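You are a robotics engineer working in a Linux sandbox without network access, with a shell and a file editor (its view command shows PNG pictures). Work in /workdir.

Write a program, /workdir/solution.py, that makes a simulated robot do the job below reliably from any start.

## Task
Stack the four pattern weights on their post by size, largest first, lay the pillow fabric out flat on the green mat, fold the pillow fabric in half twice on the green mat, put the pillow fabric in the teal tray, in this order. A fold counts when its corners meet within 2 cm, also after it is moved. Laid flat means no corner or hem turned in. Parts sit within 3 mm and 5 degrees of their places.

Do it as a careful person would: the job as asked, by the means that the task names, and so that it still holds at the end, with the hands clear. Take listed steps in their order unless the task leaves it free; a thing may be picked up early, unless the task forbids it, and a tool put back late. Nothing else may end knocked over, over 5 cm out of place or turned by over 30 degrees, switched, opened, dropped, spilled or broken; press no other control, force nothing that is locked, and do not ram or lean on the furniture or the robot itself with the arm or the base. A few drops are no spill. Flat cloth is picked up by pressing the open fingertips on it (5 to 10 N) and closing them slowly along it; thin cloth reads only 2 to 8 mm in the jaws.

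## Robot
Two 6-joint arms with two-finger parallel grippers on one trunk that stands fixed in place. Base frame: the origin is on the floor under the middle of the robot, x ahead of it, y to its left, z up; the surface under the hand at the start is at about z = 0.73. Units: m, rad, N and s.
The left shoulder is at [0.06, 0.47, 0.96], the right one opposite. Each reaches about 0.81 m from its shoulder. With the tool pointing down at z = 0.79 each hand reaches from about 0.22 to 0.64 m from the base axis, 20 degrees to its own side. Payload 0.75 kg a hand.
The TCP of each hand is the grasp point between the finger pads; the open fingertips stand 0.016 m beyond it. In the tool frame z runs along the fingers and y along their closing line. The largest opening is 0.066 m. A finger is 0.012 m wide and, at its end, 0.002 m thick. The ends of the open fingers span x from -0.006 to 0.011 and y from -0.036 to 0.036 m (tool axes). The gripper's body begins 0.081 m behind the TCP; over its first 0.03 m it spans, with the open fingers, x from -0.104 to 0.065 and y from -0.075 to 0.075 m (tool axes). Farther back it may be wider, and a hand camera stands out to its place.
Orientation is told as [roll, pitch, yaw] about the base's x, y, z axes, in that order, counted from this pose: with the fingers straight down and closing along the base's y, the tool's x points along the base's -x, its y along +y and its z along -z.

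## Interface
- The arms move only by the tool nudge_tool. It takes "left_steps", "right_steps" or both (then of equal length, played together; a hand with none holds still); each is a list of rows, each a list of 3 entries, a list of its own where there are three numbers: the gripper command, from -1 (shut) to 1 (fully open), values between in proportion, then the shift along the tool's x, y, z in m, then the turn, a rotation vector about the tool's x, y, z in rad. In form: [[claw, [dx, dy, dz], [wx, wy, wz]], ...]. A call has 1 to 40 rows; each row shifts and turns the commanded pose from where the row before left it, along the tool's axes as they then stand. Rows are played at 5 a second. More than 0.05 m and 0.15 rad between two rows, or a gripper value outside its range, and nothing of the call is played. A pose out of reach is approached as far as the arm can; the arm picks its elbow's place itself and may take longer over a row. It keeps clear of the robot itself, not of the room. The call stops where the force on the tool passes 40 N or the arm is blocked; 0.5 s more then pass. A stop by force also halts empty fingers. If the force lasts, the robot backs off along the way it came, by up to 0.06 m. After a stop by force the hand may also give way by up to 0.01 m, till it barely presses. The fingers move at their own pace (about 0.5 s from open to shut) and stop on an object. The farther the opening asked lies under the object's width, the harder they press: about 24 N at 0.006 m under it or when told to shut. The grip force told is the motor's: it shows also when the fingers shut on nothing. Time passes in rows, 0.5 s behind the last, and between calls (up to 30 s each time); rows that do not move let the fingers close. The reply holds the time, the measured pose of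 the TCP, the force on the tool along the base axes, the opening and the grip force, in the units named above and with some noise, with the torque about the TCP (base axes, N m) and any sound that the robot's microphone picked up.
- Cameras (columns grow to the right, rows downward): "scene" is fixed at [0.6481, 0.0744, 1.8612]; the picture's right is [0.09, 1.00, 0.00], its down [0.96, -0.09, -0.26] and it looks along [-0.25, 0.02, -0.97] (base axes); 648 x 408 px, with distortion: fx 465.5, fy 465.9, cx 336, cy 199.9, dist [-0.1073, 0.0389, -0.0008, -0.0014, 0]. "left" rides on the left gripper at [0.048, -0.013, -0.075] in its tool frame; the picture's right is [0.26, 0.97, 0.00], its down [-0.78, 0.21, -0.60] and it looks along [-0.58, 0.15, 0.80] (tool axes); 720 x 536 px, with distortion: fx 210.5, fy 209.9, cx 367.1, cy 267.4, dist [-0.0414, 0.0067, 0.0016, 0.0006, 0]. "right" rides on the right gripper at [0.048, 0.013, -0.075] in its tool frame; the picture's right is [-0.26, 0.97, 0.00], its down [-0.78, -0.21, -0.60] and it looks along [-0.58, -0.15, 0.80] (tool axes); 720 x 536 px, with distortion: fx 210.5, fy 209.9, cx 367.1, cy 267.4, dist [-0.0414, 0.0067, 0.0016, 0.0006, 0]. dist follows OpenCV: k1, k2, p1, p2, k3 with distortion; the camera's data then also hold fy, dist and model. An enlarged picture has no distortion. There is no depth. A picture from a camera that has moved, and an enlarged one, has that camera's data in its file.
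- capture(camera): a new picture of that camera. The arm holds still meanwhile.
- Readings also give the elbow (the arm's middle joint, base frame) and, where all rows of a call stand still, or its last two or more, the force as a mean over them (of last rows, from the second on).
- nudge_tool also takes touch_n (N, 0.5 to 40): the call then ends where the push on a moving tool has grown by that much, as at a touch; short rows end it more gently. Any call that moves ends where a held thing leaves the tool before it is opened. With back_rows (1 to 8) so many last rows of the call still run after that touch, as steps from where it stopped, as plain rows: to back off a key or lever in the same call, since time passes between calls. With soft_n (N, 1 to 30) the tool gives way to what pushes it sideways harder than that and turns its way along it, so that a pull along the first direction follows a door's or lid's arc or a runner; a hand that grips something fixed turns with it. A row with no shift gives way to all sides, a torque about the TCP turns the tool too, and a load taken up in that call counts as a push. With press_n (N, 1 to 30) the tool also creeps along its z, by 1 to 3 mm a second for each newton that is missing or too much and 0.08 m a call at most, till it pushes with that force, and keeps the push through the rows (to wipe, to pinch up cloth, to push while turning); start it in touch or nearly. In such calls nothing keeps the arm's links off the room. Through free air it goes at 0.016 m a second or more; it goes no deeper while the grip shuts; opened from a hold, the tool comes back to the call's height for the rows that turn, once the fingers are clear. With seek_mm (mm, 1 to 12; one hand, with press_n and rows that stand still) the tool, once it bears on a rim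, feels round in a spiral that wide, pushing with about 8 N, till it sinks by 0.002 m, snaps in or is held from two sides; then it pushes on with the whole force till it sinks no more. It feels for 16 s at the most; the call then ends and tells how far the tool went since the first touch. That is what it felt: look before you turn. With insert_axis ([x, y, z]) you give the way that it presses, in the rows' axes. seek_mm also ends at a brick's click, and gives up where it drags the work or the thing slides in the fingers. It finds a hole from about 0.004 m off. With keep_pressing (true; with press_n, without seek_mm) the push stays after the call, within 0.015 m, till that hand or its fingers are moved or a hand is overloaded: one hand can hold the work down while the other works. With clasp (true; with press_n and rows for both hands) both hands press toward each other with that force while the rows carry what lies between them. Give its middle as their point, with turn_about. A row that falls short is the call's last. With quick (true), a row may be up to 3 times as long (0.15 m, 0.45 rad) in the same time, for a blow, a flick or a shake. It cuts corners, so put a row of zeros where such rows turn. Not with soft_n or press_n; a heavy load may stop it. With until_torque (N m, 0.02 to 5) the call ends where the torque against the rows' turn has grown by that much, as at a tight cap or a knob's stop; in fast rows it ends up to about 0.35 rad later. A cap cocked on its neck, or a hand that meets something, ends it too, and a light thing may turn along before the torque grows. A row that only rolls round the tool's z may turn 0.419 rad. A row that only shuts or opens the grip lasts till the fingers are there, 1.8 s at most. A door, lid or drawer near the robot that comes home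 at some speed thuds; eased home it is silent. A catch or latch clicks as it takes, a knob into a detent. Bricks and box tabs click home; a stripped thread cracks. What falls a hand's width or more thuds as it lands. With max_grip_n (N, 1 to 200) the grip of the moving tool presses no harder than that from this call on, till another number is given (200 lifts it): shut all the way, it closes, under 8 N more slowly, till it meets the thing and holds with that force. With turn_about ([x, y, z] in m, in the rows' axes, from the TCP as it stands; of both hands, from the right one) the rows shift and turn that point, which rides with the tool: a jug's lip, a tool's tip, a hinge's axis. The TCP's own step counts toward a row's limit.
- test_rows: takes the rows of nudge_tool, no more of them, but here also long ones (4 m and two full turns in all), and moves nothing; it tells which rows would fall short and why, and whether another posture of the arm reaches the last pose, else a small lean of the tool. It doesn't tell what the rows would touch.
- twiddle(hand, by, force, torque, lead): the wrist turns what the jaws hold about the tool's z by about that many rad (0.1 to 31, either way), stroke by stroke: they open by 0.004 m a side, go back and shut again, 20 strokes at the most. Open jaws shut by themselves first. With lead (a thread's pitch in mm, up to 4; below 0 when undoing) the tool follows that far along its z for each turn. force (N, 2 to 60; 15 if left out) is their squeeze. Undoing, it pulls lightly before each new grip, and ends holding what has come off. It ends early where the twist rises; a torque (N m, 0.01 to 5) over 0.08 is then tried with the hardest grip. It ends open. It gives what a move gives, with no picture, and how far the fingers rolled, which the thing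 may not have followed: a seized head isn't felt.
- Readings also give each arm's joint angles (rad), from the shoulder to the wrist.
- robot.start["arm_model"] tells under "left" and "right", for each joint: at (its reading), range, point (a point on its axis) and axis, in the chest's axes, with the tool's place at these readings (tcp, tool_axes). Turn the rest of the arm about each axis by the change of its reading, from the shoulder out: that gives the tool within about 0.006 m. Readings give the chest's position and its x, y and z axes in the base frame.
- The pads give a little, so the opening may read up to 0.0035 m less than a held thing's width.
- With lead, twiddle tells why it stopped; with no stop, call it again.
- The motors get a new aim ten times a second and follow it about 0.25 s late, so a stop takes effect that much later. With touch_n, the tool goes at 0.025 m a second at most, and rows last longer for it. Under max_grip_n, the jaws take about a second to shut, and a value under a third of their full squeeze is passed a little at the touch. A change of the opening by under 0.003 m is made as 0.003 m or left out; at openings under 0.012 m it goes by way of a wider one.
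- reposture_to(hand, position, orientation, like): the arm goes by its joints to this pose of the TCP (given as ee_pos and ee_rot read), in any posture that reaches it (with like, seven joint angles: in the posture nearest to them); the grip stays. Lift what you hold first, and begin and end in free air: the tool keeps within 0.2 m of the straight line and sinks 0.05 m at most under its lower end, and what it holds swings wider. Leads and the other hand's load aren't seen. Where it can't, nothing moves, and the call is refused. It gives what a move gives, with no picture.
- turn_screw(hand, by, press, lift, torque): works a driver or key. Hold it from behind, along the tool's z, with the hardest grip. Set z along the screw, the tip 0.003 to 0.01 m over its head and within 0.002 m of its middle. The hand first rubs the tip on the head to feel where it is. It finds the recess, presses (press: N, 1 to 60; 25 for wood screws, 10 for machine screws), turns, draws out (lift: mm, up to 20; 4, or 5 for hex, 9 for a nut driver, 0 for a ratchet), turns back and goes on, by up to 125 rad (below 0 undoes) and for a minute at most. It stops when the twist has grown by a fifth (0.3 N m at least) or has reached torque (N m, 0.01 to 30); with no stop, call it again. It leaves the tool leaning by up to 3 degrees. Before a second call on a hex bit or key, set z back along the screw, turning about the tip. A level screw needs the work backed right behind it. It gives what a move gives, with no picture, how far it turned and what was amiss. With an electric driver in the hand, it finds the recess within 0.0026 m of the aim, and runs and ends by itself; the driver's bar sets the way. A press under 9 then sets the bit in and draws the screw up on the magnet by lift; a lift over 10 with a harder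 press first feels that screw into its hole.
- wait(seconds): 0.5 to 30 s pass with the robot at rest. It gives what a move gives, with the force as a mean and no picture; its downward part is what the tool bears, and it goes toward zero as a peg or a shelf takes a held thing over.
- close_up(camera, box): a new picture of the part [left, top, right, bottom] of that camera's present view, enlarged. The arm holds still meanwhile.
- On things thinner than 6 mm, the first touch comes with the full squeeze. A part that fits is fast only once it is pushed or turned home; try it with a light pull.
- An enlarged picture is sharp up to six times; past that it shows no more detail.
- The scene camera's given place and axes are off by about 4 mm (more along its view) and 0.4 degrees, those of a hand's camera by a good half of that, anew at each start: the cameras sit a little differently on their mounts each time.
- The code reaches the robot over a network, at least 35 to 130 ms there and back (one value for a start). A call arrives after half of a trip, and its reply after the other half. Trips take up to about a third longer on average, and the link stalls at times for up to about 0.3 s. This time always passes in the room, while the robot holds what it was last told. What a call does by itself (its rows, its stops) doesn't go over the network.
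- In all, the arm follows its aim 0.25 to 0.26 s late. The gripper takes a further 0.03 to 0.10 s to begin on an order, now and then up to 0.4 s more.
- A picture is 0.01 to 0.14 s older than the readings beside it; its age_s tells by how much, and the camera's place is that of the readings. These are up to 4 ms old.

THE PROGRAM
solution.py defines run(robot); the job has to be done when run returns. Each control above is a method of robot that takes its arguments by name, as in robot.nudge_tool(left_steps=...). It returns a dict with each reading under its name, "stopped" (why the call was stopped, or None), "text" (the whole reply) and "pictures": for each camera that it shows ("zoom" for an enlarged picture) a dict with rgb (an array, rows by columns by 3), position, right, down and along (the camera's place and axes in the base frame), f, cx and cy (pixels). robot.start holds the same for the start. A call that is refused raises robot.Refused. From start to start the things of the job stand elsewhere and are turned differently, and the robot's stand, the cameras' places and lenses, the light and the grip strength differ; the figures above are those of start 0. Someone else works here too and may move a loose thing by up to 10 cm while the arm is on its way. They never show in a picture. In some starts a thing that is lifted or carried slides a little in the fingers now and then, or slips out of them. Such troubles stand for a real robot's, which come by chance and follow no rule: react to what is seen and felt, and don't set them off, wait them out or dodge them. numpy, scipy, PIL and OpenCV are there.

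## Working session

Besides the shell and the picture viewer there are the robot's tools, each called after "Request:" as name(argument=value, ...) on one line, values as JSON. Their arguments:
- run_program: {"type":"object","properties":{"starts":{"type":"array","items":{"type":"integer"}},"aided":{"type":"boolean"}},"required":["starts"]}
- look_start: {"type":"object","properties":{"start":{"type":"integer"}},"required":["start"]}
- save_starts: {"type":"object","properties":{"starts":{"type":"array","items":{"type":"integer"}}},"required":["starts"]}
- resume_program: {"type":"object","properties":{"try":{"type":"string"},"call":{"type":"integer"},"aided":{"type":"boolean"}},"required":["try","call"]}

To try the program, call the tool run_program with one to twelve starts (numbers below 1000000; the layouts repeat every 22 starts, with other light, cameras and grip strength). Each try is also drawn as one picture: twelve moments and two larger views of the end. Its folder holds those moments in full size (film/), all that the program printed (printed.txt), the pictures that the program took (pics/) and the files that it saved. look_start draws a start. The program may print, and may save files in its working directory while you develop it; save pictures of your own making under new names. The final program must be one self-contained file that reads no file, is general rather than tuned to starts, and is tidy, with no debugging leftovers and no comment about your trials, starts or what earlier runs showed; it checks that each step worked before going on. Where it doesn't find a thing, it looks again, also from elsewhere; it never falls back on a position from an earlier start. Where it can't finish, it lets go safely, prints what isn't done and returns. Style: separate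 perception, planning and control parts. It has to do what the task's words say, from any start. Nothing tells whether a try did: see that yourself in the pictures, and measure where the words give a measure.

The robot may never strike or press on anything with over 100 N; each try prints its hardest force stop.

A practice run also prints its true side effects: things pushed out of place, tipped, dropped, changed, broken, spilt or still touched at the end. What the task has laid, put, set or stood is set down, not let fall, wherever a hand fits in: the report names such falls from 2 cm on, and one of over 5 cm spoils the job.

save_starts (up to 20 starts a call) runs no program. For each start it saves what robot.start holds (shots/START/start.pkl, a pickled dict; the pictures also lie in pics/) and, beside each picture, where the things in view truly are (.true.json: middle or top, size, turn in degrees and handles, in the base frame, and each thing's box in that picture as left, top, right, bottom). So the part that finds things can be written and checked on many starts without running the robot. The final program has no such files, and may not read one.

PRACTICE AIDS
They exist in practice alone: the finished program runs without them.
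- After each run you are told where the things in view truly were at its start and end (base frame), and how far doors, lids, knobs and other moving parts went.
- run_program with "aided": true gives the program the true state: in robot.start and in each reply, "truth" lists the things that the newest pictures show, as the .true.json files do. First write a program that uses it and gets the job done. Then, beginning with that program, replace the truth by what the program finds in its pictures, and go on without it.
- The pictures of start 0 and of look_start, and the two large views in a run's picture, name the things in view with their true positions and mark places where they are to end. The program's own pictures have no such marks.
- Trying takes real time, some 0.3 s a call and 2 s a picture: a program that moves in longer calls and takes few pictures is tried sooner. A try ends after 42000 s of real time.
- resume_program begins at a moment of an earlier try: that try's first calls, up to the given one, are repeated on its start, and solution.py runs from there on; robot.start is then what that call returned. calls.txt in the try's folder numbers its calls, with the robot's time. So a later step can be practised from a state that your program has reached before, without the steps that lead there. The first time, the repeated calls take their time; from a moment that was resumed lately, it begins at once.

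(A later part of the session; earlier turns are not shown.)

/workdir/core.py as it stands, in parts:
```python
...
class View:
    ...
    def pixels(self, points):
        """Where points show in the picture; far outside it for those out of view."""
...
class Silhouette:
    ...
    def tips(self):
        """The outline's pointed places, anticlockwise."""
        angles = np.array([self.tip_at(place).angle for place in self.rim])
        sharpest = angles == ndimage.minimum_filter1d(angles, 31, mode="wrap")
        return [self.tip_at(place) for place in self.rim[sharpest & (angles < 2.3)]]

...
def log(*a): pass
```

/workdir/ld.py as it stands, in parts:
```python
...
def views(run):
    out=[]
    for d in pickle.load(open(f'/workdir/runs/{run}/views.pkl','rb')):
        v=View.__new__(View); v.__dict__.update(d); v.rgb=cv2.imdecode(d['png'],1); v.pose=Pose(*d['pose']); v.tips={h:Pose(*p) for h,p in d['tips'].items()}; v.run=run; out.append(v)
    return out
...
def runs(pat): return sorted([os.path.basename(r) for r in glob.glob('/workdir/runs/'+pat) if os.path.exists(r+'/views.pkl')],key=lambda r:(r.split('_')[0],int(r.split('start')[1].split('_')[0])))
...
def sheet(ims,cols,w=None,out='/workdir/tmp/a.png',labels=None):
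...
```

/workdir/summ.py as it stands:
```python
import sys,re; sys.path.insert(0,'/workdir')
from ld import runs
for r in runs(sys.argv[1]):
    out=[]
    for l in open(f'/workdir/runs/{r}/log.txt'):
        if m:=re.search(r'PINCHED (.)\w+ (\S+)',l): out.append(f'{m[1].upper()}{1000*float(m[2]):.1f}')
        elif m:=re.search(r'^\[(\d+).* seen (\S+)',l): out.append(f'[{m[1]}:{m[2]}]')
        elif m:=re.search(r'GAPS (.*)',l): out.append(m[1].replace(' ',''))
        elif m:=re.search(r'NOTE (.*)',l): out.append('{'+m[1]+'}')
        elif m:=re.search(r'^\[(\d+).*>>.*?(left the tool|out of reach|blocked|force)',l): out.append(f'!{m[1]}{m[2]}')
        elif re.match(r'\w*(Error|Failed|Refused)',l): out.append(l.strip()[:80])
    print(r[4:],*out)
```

Request:
run_program(starts=[0,1,2,3,4,5,8,7,10,13,16,18], aided=true)

```text
start 0: the program ran to its end; ended at 56 s after 46 calls; force stops 0; side effects: pillow fabric is still touched; picture: runs/018_start0/film.png
truly, at the start (base frame, m): weight post middle [0.554, -0.252, 0.772], turned 93.0 degrees; large pattern weight middle [0.424, -0.294, 0.744], turned -69.0 degrees; medium pattern weight middle [0.313, -0.263, 0.744], turned -69.0 degrees; small pattern weight middle [0.332, -0.328, 0.744], turned -79.0 degrees; tiny pattern weight middle [0.396, -0.222, 0.744], turned -69.0 degrees; pillow fabric middle [0.685, 0.479, 0.753], its own corners [[0.739, 0.59, 0.745], [0.573, 0.54, 0.739], [0.615, 0.371, 0.739], [0.809, 0.431, 0.747]], 27% lying open; green mat top [0.475, 0.075, 0.73], turned 90.0 degrees; fabric tray top [0.39, 0.48, 0.734], turned -93.0 degrees; pattern weight tray middle [0.369, -0.283, 0.736], turned -69.0 degrees; teal tray middle [0.39, 0.48, 0.75], turned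 -93.0 degrees
truly, at the end (base frame, m): weight post middle [0.554, -0.252, 0.772], turned 93.0 degrees; large pattern weight middle [0.424, -0.294, 0.744], turned -69.0 degrees; medium pattern weight middle [0.313, -0.263, 0.744], turned -69.0 degrees; small pattern weight middle [0.332, -0.328, 0.744], turned -79.0 degrees; tiny pattern weight middle [0.396, -0.222, 0.744], turned -69.0 degrees; pillow fabric middle [0.426, 0.244, 0.793], its own corners [[0.432, 0.103, 0.733], [0.375, 0.25, 0.737], [0.367, 0.303, 0.863], [0.4, 0.112, 0.741]], 16% lying open; green mat top [0.475, 0.075, 0.73], turned 90.0 degrees; fabric tray top [0.39, 0.48, 0.734], turned -93.0 degrees; teal tray middle [0.39, 0.48, 0.75], turned -93.0 degrees; pattern weight tray middle [0.369, -0.283, 0.736], turned -69.0 degrees; remnant basket middle [0.687, 0.476, 0.76], turned -74.0 degrees
Traceback (most recent call last):
  File "solution.py", line 1030, in run
    try: main(spy)
         ~~~~^^^^^
  File "solution.py", line 1111, in main
    def main(robot): spread(robot)
                     ~~~~~~^^^^^^^
  File "solution.py", line 1093, in spread
    assert take_tip(rig,'right',tip,rough,later('right',0),obstacles)
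           ~~~~~~~~^^^^^^^^^^^^^^^^^^^^^^^^^^^^^^^^^^^^^^^^^^^^^^^^^^
AssertionError

start 1: the program ran to its end; ended at 53 s after 47 calls; force stops 0; side effects: pillow fabric is still touched; picture: runs/018_start1/film.png
truly, at the start (base frame, m): weight post middle [0.565, -0.33, 0.772], turned -36.0 degrees; large pattern weight middle [0.407, -0.416, 0.744], turned -94.0 degrees; medium pattern weight middle [0.318, -0.342, 0.744], turned -94.0 degrees; small pattern weight middle [0.332, -0.428, 0.744], turned -92.0 degrees; tiny pattern weight middle [0.412, -0.339, 0.744], turned -94.0 degrees; pillow fabric middle [0.647, 0.384, 0.753], its own corners [[0.761, 0.43, 0.745], [0.605, 0.505, 0.739], [0.523, 0.352, 0.739], [0.706, 0.266, 0.747]], 28% lying open; green mat top [0.475, -0.025, 0.73], turned 90.0 degrees; fabric tray top [0.37, 0.328, 0.734], turned -85.0 degrees; pattern weight tray middle [0.362, -0.383, 0.736], turned -94.0 degrees; teal tray middle [0.37, 0.328, 0.75], turned -85.0 degrees
truly, at the end (base frame, m): weight post middle [0.565, -0.33, 0.772], turned -36.0 degrees; large pattern weight middle [0.407, -0.416, 0.744], turned -94.0 degrees; medium pattern weight middle [0.318, -0.342, 0.744], turned -94.0 degrees; small pattern weight middle [0.332, -0.428, 0.744], turned -92.0 degrees; tiny pattern weight middle [0.412, -0.339, 0.744], turned -94.0 degrees; pillow fabric middle [0.463, 0.237, 0.791], its own corners [[0.488, 0.061, 0.736], [0.373, 0.321, 0.735], [0.399, 0.341, 0.868], [0.386, 0.122, 0.731]], 29% lying open; green mat top [0.475, -0.025, 0.73], turned 90.0 degrees; fabric tray top [0.37, 0.328, 0.734], turned -85.0 degrees; teal tray middle [0.37, 0.328, 0.75], turned -85.0 degrees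; remnant basket middle [0.647, 0.381, 0.76], turned -117.0 degrees; pattern weight tray middle [0.362, -0.383, 0.736], turned -94.0 degrees
Traceback (most recent call last):
  File "solution.py", line 1030, in run
    try: main(spy)
         ~~~~^^^^^
  File "solution.py", line 1111, in main
    def main(robot): spread(robot)
                     ~~~~~~^^^^^^^
  File "solution.py", line 1093, in spread
    assert take_tip(rig,'right',tip,rough,later('right',0),obstacles)
           ~~~~~~~~^^^^^^^^^^^^^^^^^^^^^^^^^^^^^^^^^^^^^^^^^^^^^^^^^^
AssertionError

start 2: the program ran to its end; ended at 99 s after 81 calls; force stops 0; side effects: none; picture: runs/018_start2/film.png
truly, at the start (base frame, m): weight post middle [0.533, -0.404, 0.772], turned 109.0 degrees; large pattern weight middle [0.398, -0.451, 0.744], turned -98.0 degrees; medium pattern weight middle [0.315, -0.371, 0.744], turned -98.0 degrees; small pattern weight middle [0.305, -0.449, 0.744], turned -98.0 degrees; tiny pattern weight middle [0.409, -0.375, 0.744], turned -98.0 degrees; pillow fabric middle [0.696, 0.342, 0.753], its own corners [[0.748, 0.454, 0.745], [0.583, 0.402, 0.739], [0.628, 0.234, 0.739], [0.82, 0.296, 0.747]], 27% lying open; green mat top [0.475, -0.025, 0.73], turned 90.0 degrees; fabric tray top [0.383, 0.321, 0.734], turned -81.0 degrees; pattern weight tray middle [0.356, -0.415, 0.736], turned -98.0 degrees; teal tray middle [0.383, 0.321, 0.75], turned -81.0 degrees
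truly, at the end (base frame, m): weight post middle [0.533, -0.404, 0.772], turned 109.0 degrees; large pattern weight middle [0.398, -0.451, 0.744], turned -98.0 degrees; medium pattern weight middle [0.315, -0.371, 0.744], turned -98.0 degrees; small pattern weight middle [0.305, -0.449, 0.744], turned -98.0 degrees; tiny pattern weight middle [0.409, -0.375, 0.744], turned -98.0 degrees; pillow fabric middle [0.518, 0.129, 0.745], its own corners [[0.465, 0.129, 0.73], [0.595, 0.199, 0.731], [0.354, 0.134, 0.731], [0.368, 0.109, 0.731]], 25% lying open; green mat top [0.475, -0.025, 0.73], turned 90.0 degrees; fabric tray top [0.383, 0.321, 0.734], turned -81.0 degrees; teal tray middle [0.383, 0.321, 0.75], turned -81.0 degrees; pattern weight tray middle [0.356, -0.415, 0.736], turned -98.0 degrees

start 3: the program ran to its end; ended at 57 s after 47 calls; force stops 0; side effects: none; picture: runs/018_start3/film.png
truly, at the start (base frame, m): weight post middle [0.569, -0.28, 0.772], turned -178.0 degrees; large pattern weight middle [0.437, -0.342, 0.744], turned -105.0 degrees; medium pattern weight middle [0.365, -0.253, 0.744], turned -105.0 degrees; small pattern weight middle [0.331, -0.317, 0.744], turned -63.0 degrees; tiny pattern weight middle [0.457, -0.268, 0.744], turned -105.0 degrees; pillow fabric middle [0.679, 0.483, 0.753], its own corners [[0.743, 0.588, 0.745], [0.573, 0.554, 0.739], [0.599, 0.382, 0.739], [0.798, 0.424, 0.747]], 28% lying open; green mat top [0.475, 0.075, 0.73], turned 90.0 degrees; fabric tray top [0.384, 0.413, 0.734], turned -91.0 degrees; teal tray middle [0.384, 0.413, 0.75], turned -91.0 degrees; pattern weight tray middle [0.399, -0.301, 0.736], turned -105.0 degrees; remnant basket middle [0.681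, 0.48, 0.76], turned -80.0 degrees
truly, at the end (base frame, m): weight post middle [0.569, -0.28, 0.772], turned -178.0 degrees; large pattern weight middle [0.437, -0.342, 0.744], turned -105.0 degrees; medium pattern weight middle [0.365, -0.253, 0.744], turned -105.0 degrees; small pattern weight middle [0.331, -0.317, 0.744], turned -63.0 degrees; tiny pattern weight middle [0.457, -0.268, 0.744], turned -105.0 degrees; pillow fabric middle [0.634, 0.405, 0.775], its own corners [[0.674, 0.442, 0.735], [0.545, 0.431, 0.779], [0.531, 0.393, 0.775], [0.6, 0.345, 0.746]], 16% lying open; green mat top [0.475, 0.075, 0.73], turned 90.0 degrees; fabric tray top [0.384, 0.413, 0.734], turned -91.0 degrees; teal tray middle [0.384, 0.413, 0.75], turned -91.0 degrees; remnant basket middle [0.681, 0.48, 0.76], turned -80.0 degrees; pattern weight tray middle [0.399, -0.301, 0.736], turned -105.0 degrees
Traceback (most recent call last):
  File "solution.py", line 1030, in run
    try: main(spy)
         ~~~~^^^^^
  File "solution.py", line 1111, in main
    def main(robot): spread(robot)
                     ~~~~~~^^^^^^^
  File "solution.py", line 1093, in spread
    assert take_tip(rig,'right',tip,rough,later('right',0),obstacles)
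           ~~~~~~~~^^^^^^^^^^^^^^^^^^^^^^^^^^^^^^^^^^^^^^^^^^^^^^^^^^
AssertionError

start 4: the program ran to its end; ended at 54 s after 47 calls; force stops 0; side effects: none; picture: runs/018_start4/film.png
truly, at the start (base frame, m): weight post middle [0.562, -0.352, 0.772], turned 2.0 degrees; large pattern weight middle [0.422, -0.427, 0.744], turned 68.0 degrees; medium pattern weight middle [0.327, -0.363, 0.744], turned -77.0 degrees; small pattern weight middle [0.344, -0.439, 0.744], turned -77.0 degrees; tiny pattern weight middle [0.415, -0.334, 0.744], turned -77.0 degrees; pillow fabric middle [0.63, 0.399, 0.753], its own corners [[0.716, 0.488, 0.745], [0.543, 0.493, 0.739], [0.53, 0.319, 0.739], [0.733, 0.315, 0.747]], 27% lying open; green mat top [0.475, -0.025, 0.73], turned 90.0 degrees; fabric tray top [0.368, 0.356, 0.734], turned -88.0 degrees; teal tray middle [0.368, 0.356, 0.75], turned -88.0 degrees; pattern weight tray middle [0.38, -0.39, 0.736], turned -77.0 degrees
truly, at the end (base frame, m): weight post middle [0.562, -0.352, 0.772], turned 2.0 degrees; large pattern weight middle [0.422, -0.427, 0.744], turned 68.0 degrees; medium pattern weight middle [0.327, -0.363, 0.744], turned -77.0 degrees; small pattern weight middle [0.344, -0.439, 0.744], turned -77.0 degrees; tiny pattern weight middle [0.415, -0.334, 0.744], turned -77.0 degrees; pillow fabric middle [0.531, 0.281, 0.759], its own corners [[0.617, 0.44, 0.735], [0.47, 0.331, 0.745], [0.407, 0.141, 0.732], [0.55, 0.287, 0.775]], 29% lying open; green mat top [0.475, -0.025, 0.73], turned 90.0 degrees; fabric tray top [0.368, 0.356, 0.734], turned -88.0 degrees; teal tray middle [0.368, 0.356, 0.75], turned -88.0 degrees; remnant basket middle [0.631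, 0.396, 0.76], turned -93.0 degrees; pattern weight tray middle [0.38, -0.39, 0.736], turned -77.0 degrees
Traceback (most recent call last):
  File "solution.py", line 1030, in run
    try: main(spy)
         ~~~~^^^^^
  File "solution.py", line 1111, in main
    def main(robot): spread(robot)
                     ~~~~~~^^^^^^^
  File "solution.py", line 1093, in spread
    assert take_tip(rig,'right',tip,rough,later('right',0),obstacles)
           ~~~~~~~~^^^^^^^^^^^^^^^^^^^^^^^^^^^^^^^^^^^^^^^^^^^^^^^^^^
AssertionError

start 5: the program ran to its end; ended at 124 s after 103 calls; force stops 0; side effects: none; picture: runs/018_start5/film.png
truly, at the start (base frame, m): weight post middle [0.574, -0.277, 0.772], turned -60.0 degrees; large pattern weight middle [0.427, -0.377, 0.744], turned -82.0 degrees; medium pattern weight middle [0.344, -0.328, 0.744], turned -149.0 degrees; small pattern weight middle [0.337, -0.4, 0.744], turned -82.0 degrees; tiny pattern weight middle [0.419, -0.289, 0.744], turned 31.0 degrees; pillow fabric middle [0.681, 0.433, 0.753], its own corners [[0.752, 0.534, 0.745], [0.58, 0.512, 0.739], [0.595, 0.338, 0.739], [0.795, 0.366, 0.747]], 27% lying open; green mat top [0.475, 0.025, 0.73], turned 90.0 degrees; fabric tray top [0.385, 0.411, 0.734], turned -86.0 degrees; pattern weight tray middle [0.377, -0.354, 0.736], turned -82.0 degrees
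truly, at the end (base frame, m): weight post middle [0.574, -0.277, 0.772], turned -60.0 degrees; large pattern weight middle [0.427, -0.377, 0.744], turned -82.0 degrees; medium pattern weight middle [0.344, -0.328, 0.744], turned -149.0 degrees; small pattern weight middle [0.337, -0.4, 0.744], turned -82.0 degrees; tiny pattern weight middle [0.419, -0.289, 0.744], turned 31.0 degrees; pillow fabric middle [0.554, 0.167, 0.744], its own corners [[0.553, 0.285, 0.731], [0.377, 0.101, 0.734], [0.462, 0.174, 0.737], [0.686, 0.239, 0.735]], 32% lying open; green mat top [0.475, 0.025, 0.73], turned 90.0 degrees; fabric tray top [0.385, 0.411, 0.734], turned -86.0 degrees; pattern weight tray middle [0.377, -0.354, 0.736], turned -82.0 degrees; teal tray middle [0.385, 0.411, 0.75], turned -86.0 degrees

start 8: the program ran to its end; ended at 248 s after 190 calls; force stops 0; side effects: none; picture: runs/018_start8/film.png
truly, at the start (base frame, m): weight post middle [0.56, -0.364, 0.772], turned -36.0 degrees; large pattern weight middle [0.422, -0.431, 0.744], turned -90.0 degrees; medium pattern weight middle [0.329, -0.364, 0.744], turned -90.0 degrees; small pattern weight middle [0.329, -0.442, 0.744], turned -90.0 degrees; tiny pattern weight middle [0.407, -0.353, 0.744], turned -172.0 degrees; pillow fabric middle [0.647, 0.311, 0.753], its own corners [[0.718, 0.412, 0.745], [0.546, 0.39, 0.739], [0.56, 0.217, 0.739], [0.761, 0.244, 0.747]], 28% lying open; green mat top [0.475, -0.025, 0.73], turned 90.0 degrees; fabric tray top [0.398, 0.363, 0.734], turned -87.0 degrees; pattern weight tray middle [0.375, -0.401, 0.736], turned -90.0 degrees
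truly, at the end (base frame, m): weight post middle [0.56, -0.364, 0.772], turned -36.0 degrees; large pattern weight middle [0.422, -0.431, 0.744], turned -90.0 degrees; medium pattern weight middle [0.329, -0.364, 0.744], turned -90.0 degrees; small pattern weight middle [0.329, -0.442, 0.744], turned -90.0 degrees; tiny pattern weight middle [0.407, -0.353, 0.744], turned -172.0 degrees; pillow fabric middle [0.443, -0.054, 0.732], its own corners [[0.608, -0.278, 0.733], [0.589, 0.158, 0.732], [0.283, 0.157, 0.731], [0.299, -0.27, 0.731]], 98% lying open; green mat top [0.475, -0.025, 0.73], turned 90.0 degrees; fabric tray top [0.398, 0.363, 0.734], turned -87.0 degrees; teal tray middle [0.398, 0.363, 0.75], turned -87.0 degrees; pattern weight tray middle [0.375, -0.401, 0.736], turned -90.0 degrees

start 7: the program ran to its end; ended at 312 s after 224 calls; force stops 0; side effects: none; picture: runs/018_start7/film.png
truly, at the start (base frame, m): weight post middle [0.573, -0.366, 0.772], turned 131.0 degrees; large pattern weight middle [0.403, -0.447, 0.744], turned -94.0 degrees; medium pattern weight middle [0.324, -0.37, 0.744], turned 111.0 degrees; small pattern weight middle [0.325, -0.443, 0.744], turned 1.0 degrees; tiny pattern weight middle [0.408, -0.371, 0.744], turned -94.0 degrees; pillow fabric middle [0.65, 0.318, 0.753], its own corners [[0.746, 0.395, 0.745], [0.574, 0.422, 0.739], [0.54, 0.251, 0.739], [0.741, 0.222, 0.747]], 27% lying open; green mat top [0.475, -0.025, 0.73], turned 90.0 degrees; fabric tray top [0.394, 0.366, 0.734], turned -94.0 degrees; pattern weight tray middle [0.358, -0.414, 0.736], turned -94.0 degrees; teal tray middle [0.394, 0.366, 0.75], turned -94.0 degrees; remnant basket middle [0.65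, 0.315, 0.76], turned -100.0 degrees
truly, at the end (base frame, m): weight post middle [0.573, -0.366, 0.772], turned 131.0 degrees; large pattern weight middle [0.403, -0.447, 0.744], turned -94.0 degrees; medium pattern weight middle [0.324, -0.37, 0.744], turned 111.0 degrees; small pattern weight middle [0.325, -0.443, 0.744], turned 1.0 degrees; tiny pattern weight middle [0.408, -0.371, 0.744], turned -94.0 degrees; pillow fabric middle [0.45, -0.065, 0.732], its own corners [[0.598, -0.272, 0.746], [0.563, 0.118, 0.731], [0.287, 0.138, 0.732], [0.311, -0.274, 0.732]], 95% lying open; green mat top [0.475, -0.025, 0.73], turned 90.0 degrees; fabric tray top [0.394, 0.366, 0.734], turned -94.0 degrees; pattern weight tray middle [0.358, -0.414, 0.736], turned -94.0 degrees; teal tray middle [0.394, 0.366, 0.75], turned -94.0 degrees

start 10: the program ran to its end; ended at 129 s after 99 calls; force stops 0; side effects: none; picture: runs/018_start10/film.png
truly, at the start (base frame, m): weight post middle [0.583, -0.274, 0.772], turned 79.0 degrees; large pattern weight middle [0.467, -0.388, 0.744], turned -84.0 degrees; medium pattern weight middle [0.367, -0.329, 0.744], turned -84.0 degrees; small pattern weight middle [0.375, -0.407, 0.744], turned -84.0 degrees; tiny pattern weight middle [0.477, -0.314, 0.744], turned 145.0 degrees; pillow fabric middle [0.664, 0.413, 0.753], its own corners [[0.736, 0.513, 0.745], [0.564, 0.493, 0.739], [0.577, 0.319, 0.739], [0.778, 0.345, 0.747]], 27% lying open; green mat top [0.525, 0.025, 0.73], turned 90.0 degrees; fabric tray top [0.407, 0.382, 0.734], turned -88.0 degrees; teal tray middle [0.407, 0.382, 0.75], turned -88.0 degrees; pattern weight tray middle [0.417, -0.363, 0.736], turned -84.0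 degrees
truly, at the end (base frame, m): weight post middle [0.583, -0.274, 0.772], turned 79.0 degrees; large pattern weight middle [0.467, -0.388, 0.744], turned -84.0 degrees; medium pattern weight middle [0.367, -0.329, 0.744], turned -84.0 degrees; small pattern weight middle [0.375, -0.407, 0.744], turned -84.0 degrees; tiny pattern weight middle [0.477, -0.314, 0.744], turned 145.0 degrees; pillow fabric middle [0.518, -0.17, 0.749], its own corners [[0.703, -0.181, 0.731], [0.473, -0.168, 0.73], [0.525, -0.263, 0.731], [0.515, -0.099, 0.731]], 21% lying open; green mat top [0.525, 0.025, 0.73], turned 90.0 degrees; fabric tray top [0.407, 0.382, 0.734], turned -88.0 degrees; teal tray middle [0.407, 0.382, 0.75], turned -88.0 degrees; pattern weight tray middle [0.417, -0.363, 0.736], turned -84.0 degrees

start 13: the program ran to its end; ended at 88 s after 73 calls; force stops 0; side effects: pillow fabric is still touched; picture: runs/018_start13/film.png
truly, at the start (base frame, m): weight post middle [0.573, -0.384, 0.772], turned 38.0 degrees; large pattern weight middle [0.407, -0.437, 0.744], turned -86.0 degrees; medium pattern weight middle [0.309, -0.376, 0.744], turned -86.0 degrees; small pattern weight middle [0.315, -0.454, 0.744], turned -86.0 degrees; tiny pattern weight middle [0.401, -0.36, 0.744], turned -86.0 degrees; pillow fabric middle [0.607, 0.377, 0.753], its own corners [[0.681, 0.475, 0.745], [0.509, 0.459, 0.739], [0.518, 0.285, 0.739], [0.719, 0.306, 0.747]], 27% lying open; green mat top [0.475, -0.025, 0.73], turned 90.0 degrees; fabric tray top [0.357, 0.369, 0.734], turned -91.0 degrees; teal tray middle [0.357, 0.369, 0.75], turned -91.0 degrees; pattern weight tray middle [0.358, -0.41, 0.736], turned -86.0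 degrees
truly, at the end (base frame, m): weight post middle [0.573, -0.384, 0.772], turned 38.0 degrees; large pattern weight middle [0.407, -0.437, 0.744], turned -86.0 degrees; medium pattern weight middle [0.309, -0.376, 0.744], turned -86.0 degrees; small pattern weight middle [0.315, -0.454, 0.744], turned -86.0 degrees; tiny pattern weight middle [0.401, -0.36, 0.744], turned -86.0 degrees; pillow fabric middle [0.47, -0.25, 0.747], its own corners [[0.503, -0.312, 0.742], [0.477, -0.281, 0.73], [0.391, -0.239, 0.731], [0.352, -0.281, 0.752]], 21% lying open; green mat top [0.475, -0.025, 0.73], turned 90.0 degrees; fabric tray top [0.357, 0.369, 0.734], turned -91.0 degrees; pattern weight tray middle [0.358, -0.41, 0.736], turned -86.0 degrees; teal tray middle [0.357, 0.369, 0.75], turned -91.0 degrees
Traceback (most recent call last):
  File "solution.py", line 1030, in run
    try: main(spy)
         ~~~~^^^^^
  File "solution.py", line 1111, in main
    def main(robot): spread(robot)
                     ~~~~~~^^^^^^^
  File "solution.py", line 1097, in spread
    assert take_tip(rig,'left',trailing_corner(seen,ahead,rig.goal('right').point[:2]),rough,later('left',-Q),obstacles)
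           ~~~~~~~~^^^^^^^^^^^^^^^^^^^^^^^^^^^^^^^^^^^^^^^^^^^^^^^^^^^^^^^^^^^^^^^^^^^^^^^^^^^^^^^^^^^^^^^^^^^^^^^^^^^^^
AssertionError

start 16: the program ran to its end; ended at 279 s after 206 calls; force stops 0; side effects: none; picture: runs/018_start16/film.png
truly, at the start (base frame, m): weight post middle [0.544, -0.306, 0.772], turned 114.0 degrees; large pattern weight middle [0.413, -0.442, 0.744], turned -95.0 degrees; medium pattern weight middle [0.327, -0.365, 0.744], turned -95.0 degrees; small pattern weight middle [0.32, -0.443, 0.744], turned -95.0 degrees; tiny pattern weight middle [0.398, -0.353, 0.744], turned 51.0 degrees; pillow fabric middle [0.684, 0.364, 0.753], its own corners [[0.747, 0.47, 0.745], [0.577, 0.434, 0.739], [0.606, 0.262, 0.739], [0.804, 0.306, 0.747]], 27% lying open; green mat top [0.475, -0.025, 0.73], turned 90.0 degrees; fabric tray top [0.37, 0.356, 0.734], turned -90.0 degrees; teal tray middle [0.37, 0.356, 0.75], turned -90.0 degrees; pattern weight tray middle [0.369, -0.407, 0.736], turned -95.0 degrees
truly, at the end (base frame, m): weight post middle [0.544, -0.306, 0.772], turned 114.0 degrees; large pattern weight middle [0.413, -0.442, 0.744], turned -95.0 degrees; medium pattern weight middle [0.327, -0.365, 0.744], turned -95.0 degrees; small pattern weight middle [0.32, -0.443, 0.744], turned -95.0 degrees; tiny pattern weight middle [0.398, -0.353, 0.744], turned 51.0 degrees; pillow fabric middle [0.481, -0.035, 0.731], its own corners [[0.644, -0.248, 0.731], [0.625, 0.176, 0.731], [0.32, 0.169, 0.731], [0.338, -0.253, 0.731]], 99% lying open; green mat top [0.475, -0.025, 0.73], turned 90.0 degrees; fabric tray top [0.37, 0.356, 0.734], turned -90.0 degrees; teal tray middle [0.37, 0.356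, 0.75], turned -90.0 degrees; pattern weight tray middle [0.369, -0.407, 0.736], turned -95.0 degrees

start 18: the program ran to its end; ended at 128 s after 103 calls; force stops 0; side effects: none; picture: runs/018_start18/film.png
truly, at the start (base frame, m): weight post middle [0.583, -0.378, 0.772], turned -35.0 degrees; large pattern weight middle [0.452, -0.415, 0.744], turned -93.0 degrees; medium pattern weight middle [0.366, -0.35, 0.744], turned 42.0 degrees; small pattern weight middle [0.359, -0.421, 0.744], turned -93.0 degrees; tiny pattern weight middle [0.456, -0.338, 0.744], turned -93.0 degrees; pillow fabric middle [0.634, 0.409, 0.753], its own corners [[0.729, 0.487, 0.745], [0.557, 0.511, 0.739], [0.525, 0.34, 0.739], [0.726, 0.314, 0.747]], 27% lying open; green mat top [0.475, -0.025, 0.73], turned 90.0 degrees; fabric tray top [0.378, 0.379, 0.734], turned -94.0 degrees; pattern weight tray middle [0.407, -0.383, 0.736], turned -93.0 degrees
truly, at the end (base frame, m): weight post middle [0.583, -0.378, 0.772], turned -35.0 degrees; large pattern weight middle [0.452, -0.415, 0.744], turned -93.0 degrees; medium pattern weight middle [0.366, -0.35, 0.744], turned 42.0 degrees; small pattern weight middle [0.359, -0.421, 0.744], turned -93.0 degrees; tiny pattern weight middle [0.456, -0.338, 0.744], turned -93.0 degrees; pillow fabric middle [0.422, 0.106, 0.74], its own corners [[0.384, 0.196, 0.731], [0.605, 0.102, 0.731], [0.388, 0.236, 0.793], [0.427, 0.05, 0.73]], 41% lying open; green mat top [0.475, -0.025, 0.73], turned 90.0 degrees; fabric tray top [0.377, 0.379, 0.734], turned -94.0 degrees; teal tray middle [0.377, 0.379, 0.75], turned -94.0 degrees; pattern weight tray middle [0.407, -0.383, 0.736], turned -93.0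 degrees
```

```bash
cd /workdir; python3 summ.py '018*'; python3 tops.py '018*' 38 240
```

```text
start0 {o8.1 F7.7} L2.3 [46:0.0211] {unreachable right [0.47 0.11]} AssertionError
start1 !41left the tool {o3.4 F4.6} !42left the tool L2.7 [47:0.0301] {unreachable right [0.56 0.08]} AssertionError
start2 {o3.7 F1.0} L3.7 [46:0.0397] {o5.1 F3.9} !52left the tool R3.7 {l2:60 r2:385} [63:0.0426] {o8.2 F22.6} L7.8 !71left the tool {l1:102 r3:329} [81:0.0324] [147,249,28,99,111,244]
start3 {o8.5 F16.3} L7.3 !44left the tool [47:0.0119] {unreachable right [0.72 0.42]} AssertionError
start4 !41left the tool {o3.2 F2.4} L2.9 [47:0.023] {unreachable right [0.64 0.33]} AssertionError
start5 {o7.9 F16.8} L6.1 !44left the tool [47:0.0227] !52left the tool {o3.6 F0.1} R3.6 {miss} !62left the tool {o4.3 F0.5} R4.0 {l0:423 r1:366} [74:0.0272] {o6.5 F14.8} !83left the tool L4.7 {miss} {o9.7 F8.2} L5.0 {l3:67 r3:389} [103:0.0422] [254,112,233,140,143,338]
start7 !41left the tool {o3.2 F1.9} L2.9 [47:0.0447] {o3.0 F0.1} R2.9 {miss} {o3.0 F0.6} R3.0 {miss} !70left the tool {o3.0 F0.7} R3.0 {l2:80 r0:28} [82:0.0697] {o2.7 F1.3} L2.5 {l1:18 r0:27} [99:0.1344] [412,304,439,289,527,510] {o4.4 F6.6} !105left the tool R2.7 {miss} {o2.7 F1.5} R2.7 {o6.7 F18.6} !124left the tool L2.7 {miss} {o3.0 F1.6} L3.2 {l2:21 r3:12} !144left the tool [150:0.1325] [404,272,420,299,523,478] {o3.0 F1.4} R3.0 {o2.5 F0.9} L2.7 {l1:29 r0:13} [186:0.1283] [361,278,435,293,509,467] !191left the tool {o2.5 F0.4} R2.7 {o3.4 F0.0} L3.2 {l2:29 r3:19} [224:0.13] [391,276,412,287,514,466]
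start8 {o7.8 F10.1} L2.3 !44left the tool [47:0.0339] !52left the tool {o2.3 F2.2} R2.3 {miss} {o3.5 F7.4} R3.5 {l2:82 r0:28} [73:0.0666] {o2.1 F32.6} L2.1 {miss} {o2.1 F32.9} L2.1 {l1:23 r0:27} [101:0.1093] [393,233,418,212,439,484] {o8.5 F4.9} !107left the tool R1.8 {o2.3 F12.9} L2.3 {l2:46 r3:20} [131:0.1319] [432,298,416,303,531,508] {o2.3 F2.0} R2.3 {o2.3 F1.9} L2.3 {l1:21 r0:16} [160:0.1328] [419,305,431,310,538,511] {o2.3 F17.9} !166left the tool R2.3 {o2.3 F12.8} L2.3 {l2:33 r3:22} [190:0.1346] [436,306,427,309,543,516]
start10 !41left the tool {o3.0 F30.8} L4.4 [47:0.0335] {o4.2 F2.4} R4.0 {miss} {o4.2 F1.8} R3.8 {miss} {o9.6 F9.2} !72left the tool R3.8 {l2:54 r0:40} [83:0.0506] {o3.2 F0.4} L3.2 {l3:351 r0:36} [99:0.0277] [230,108,164,205,195,80]
start13 {o8.9 F8.7} L2.4 [46:0.0329] {o3.7 F3.9} R2.5 {miss} {o9.3 F13.2} R5.0 !63left the tool {l3:420 r3:41} [73:0.0239] {unreachable left [ 0.55 -0.3 ]} AssertionError
start16 {o4.3 F7.5} L3.2 [46:0.0394] {o3.0 F4.0} R2.1 {miss} {o3.6 F13.5} R3.6 {l2:71 r0:12} [71:0.0628] {o4.5 F0.0} L3.0 {miss} {o3.4 F4.1} !86left the tool L2.7 {l1:13 r0:14} [97:0.1313] [382,307,434,300,513,502] {o2.9 F4.1} R2.5 {o2.7 F0.3} L2.7 {l2:21 r3:21} !120left the tool [129:0.1331] [424,303,424,306,538,506] {o3.4 F1.0} R3.2 {miss} !149left the tool {o3.9 F0.4} R3.2 {o1.8 F32.9} L2.6 {l1:33 r0:16} [175:0.1322] [390,296,434,273,493,507] !180left the tool {o5.5 F0.2} R2.6 !188left the tool {o2.7 F0.4} L2.7 {l2:20 r3:21} [206:0.1348] [424,305,422,306,528,516]
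start18 {o5.6 F8.5} !42left the tool L4.1 !47left the tool {o4.4 F1.2} L4.1 [53:0.042] {o3.3 F0.6} R3.0 {miss} {o4.1 F0.5} R4.1 {l2:79 r2:443} [78:0.0442] {o4.1 F0.0} L4.1 {miss} {o4.1 F1.0} L4.1 {l1:3 r1:350} [103:0.0561] [240,262,200,152,73,185]
```

View /workdir/tmp/a.png

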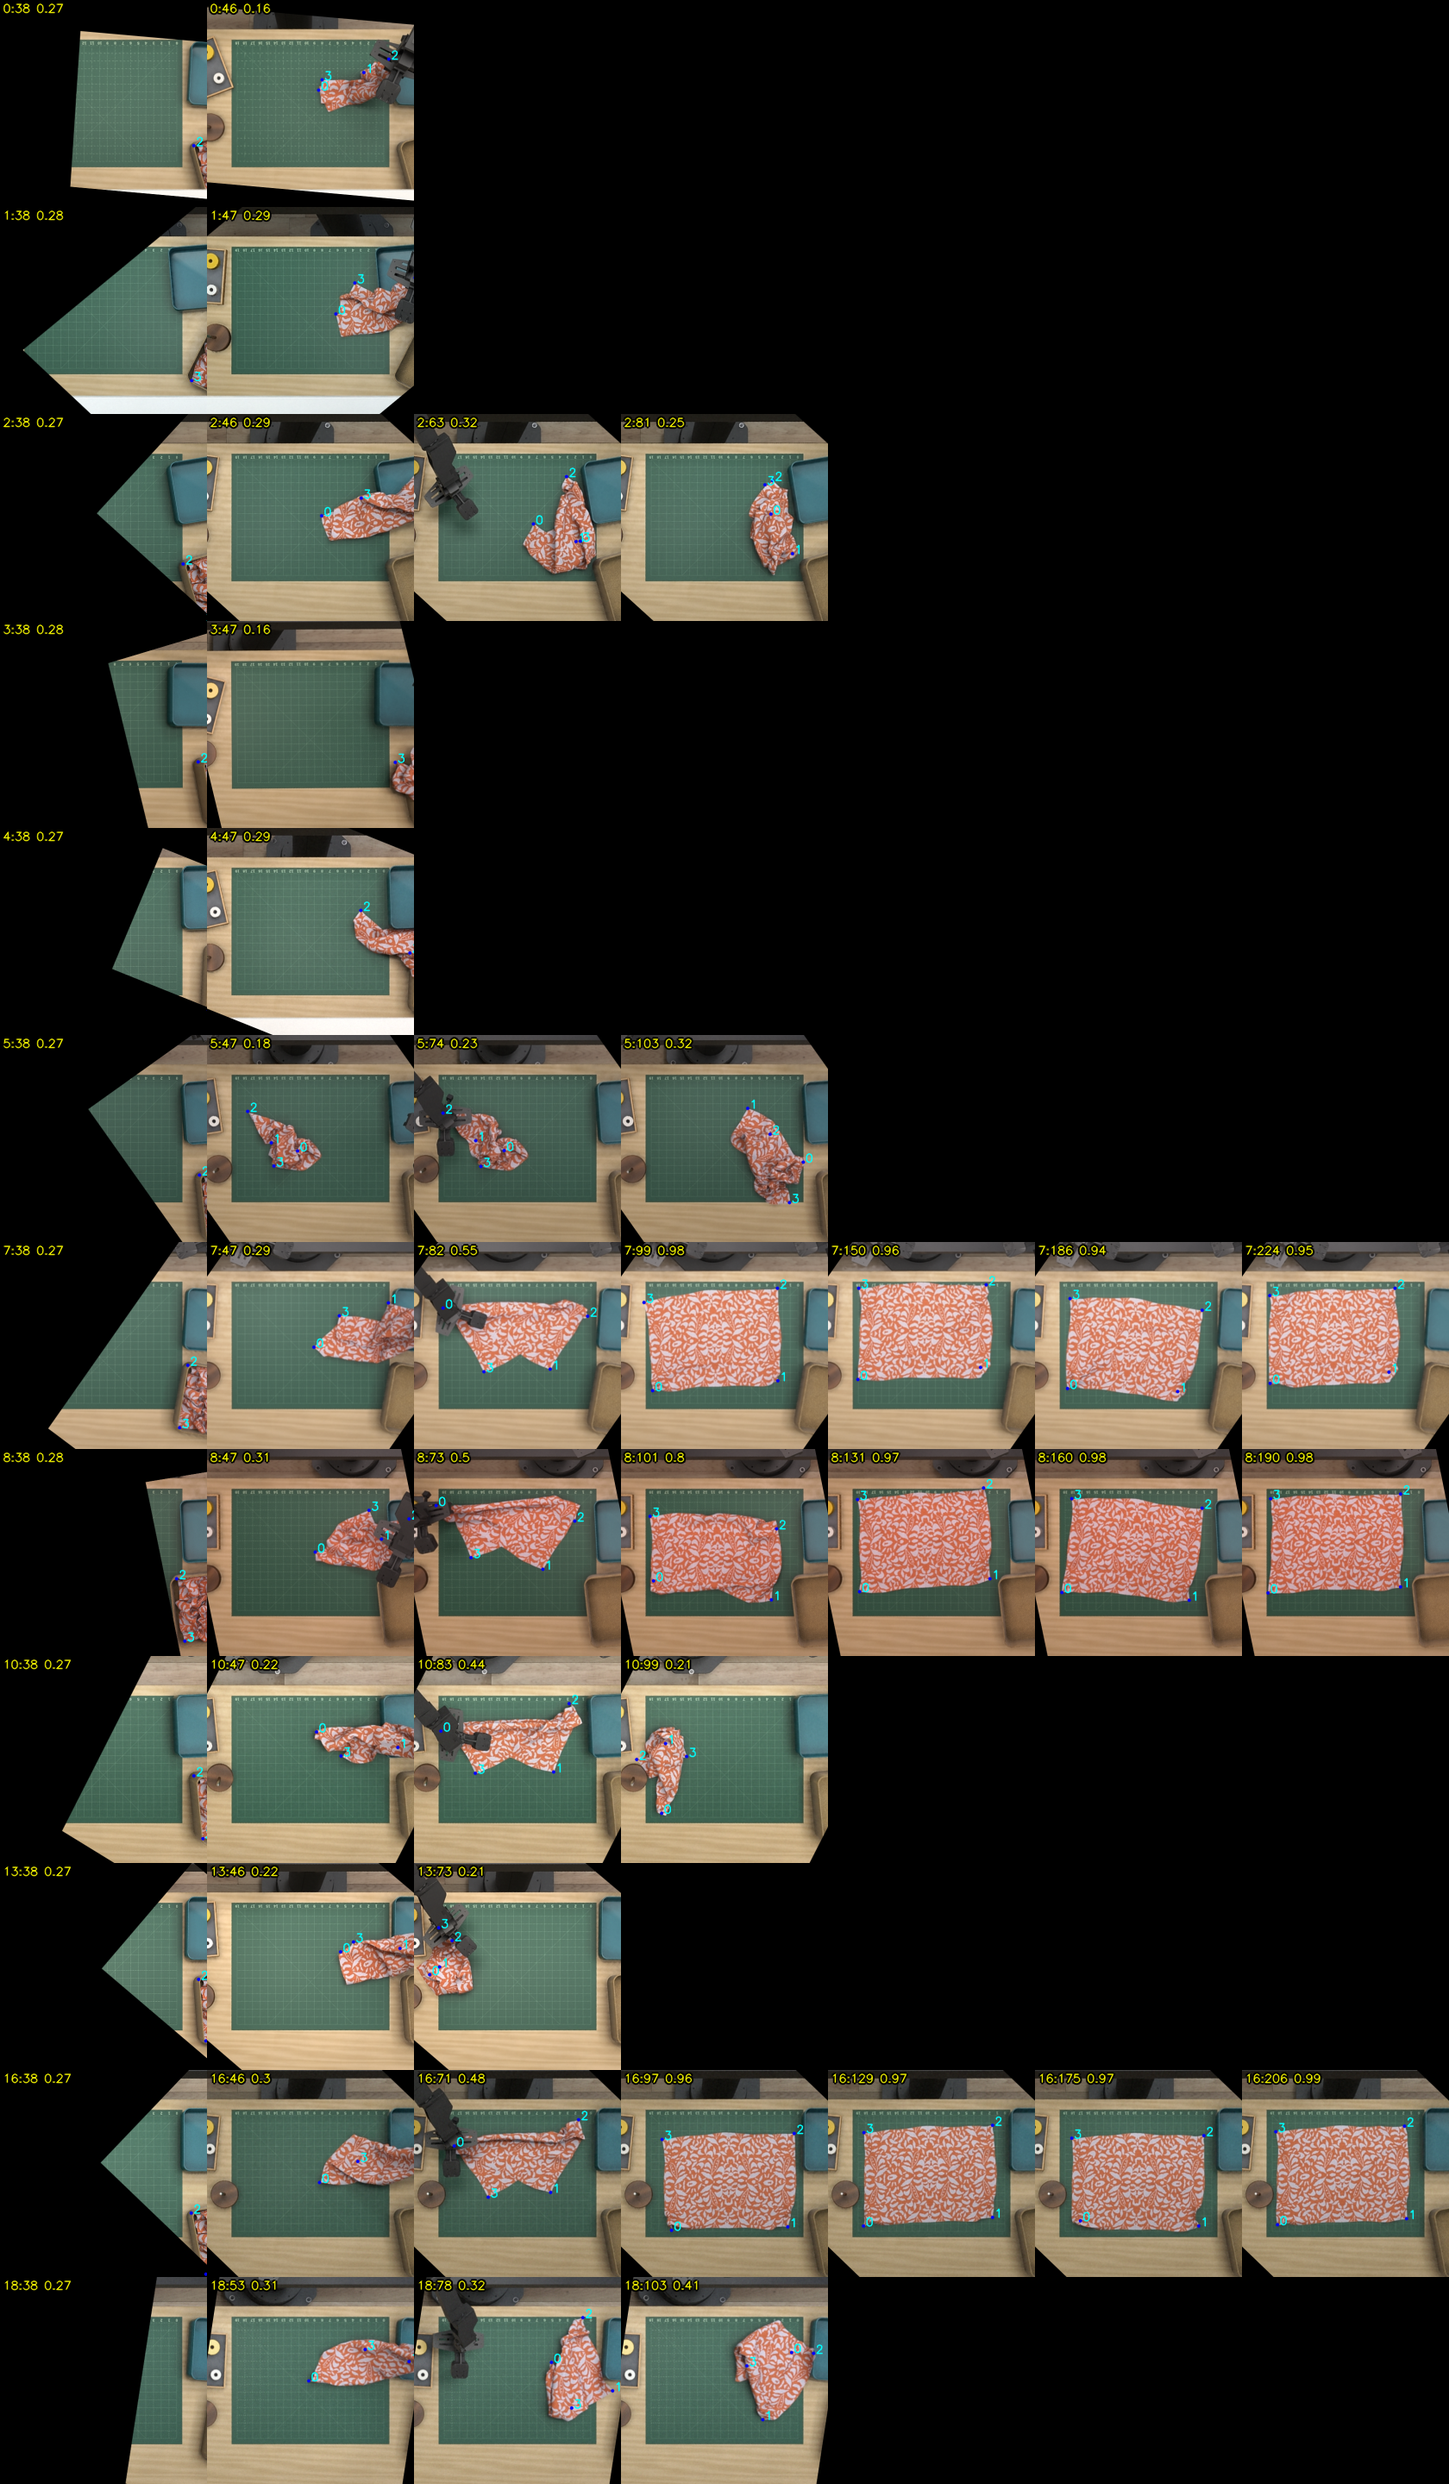

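```bash
cd /workdir; grep -h '>>' runs/018*/log.txt | sed 's/^\[[^]]*\]//' | sed 's/[0-9.]\+/N/g' | sort | uniq -c | sort -rn | cut -c1-420; grep -h 'left the tool' runs/018_start{8,3}/log.txt | cut -c1-300; sed -n 38,48p runs/018_start8/calls.txt | cut -c1-200
cat > tmp/v2.py <<'E'
import sys,re; sys.path.insert(0,'/workdir')
from ld import *
ims=[];lab=[]
for r in runs(sys.argv[1]):
    L=open(f'/workdir/runs/{r}/log.txt').read().split('\n'); V={v.n:v for v in views(r)}
    for k,l in enumerate(L):
        if m:=re.search(r'^\[(\d+).*PINCHED (\w+) (\S+)',l):
            v=V.get(int(m[1]))
            if v is None: continue
            p=v.pixels(v.tips[v.hand].point).astype(int)
            ims.append(v.rgb[p[1]-70:p[1]+90,p[0]-80:p[0]+80]); lab.append(f"{r[9:]}:{v.n} {1000*float(m[3]):.1f} {'MISS' if 'miss' in L[k+1] else ''}")
sheet(ims[:int(sys.argv[2])],12,160,labels=lab)
E
python3 tmp/v2.py '018*' 72
```

```text
     17     >> nudge_tool ['stopped in row N (left hand): the held thing left the tool; the commanded pose is now the measured one']
     13     >> nudge_tool ['stopped in row N (right hand): the held thing left the tool; the commanded pose is now the measured one']
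[44 50s 118r]    >> nudge_tool ['stopped in row 19 (left hand): the held thing left the tool; the commanded pose is now the measured one']
[52 65s 163r]    >> nudge_tool ['stopped in row 1 (right hand): the held thing left the tool; the commanded pose is now the measured one']
[107 139s 373r]    >> nudge_tool ['stopped in row 3 (right hand): the held thing left the tool; the commanded pose is now the measured one']
[166 215s 558r]    >> nudge_tool ['stopped in row 3 (right hand): the held thing left the tool; the commanded pose is now the measured one']
[44 50s 114r]    >> nudge_tool ['stopped in row 17 (left hand): the held thing left the tool; the commanded pose is now the measured one']
38 31.0 s close_up
39 36.2 s nudge_tool
40 37.8 s nudge_tool
41 43.3 s nudge_tool
42 45.0 s nudge_tool
43 45.1 s capture
44 49.9 s nudge_tool
45 50.7 s reposture_to
46 56.1 s nudge_tool
47 56.1 s close_up
48 59.8 s nudge_tool
```

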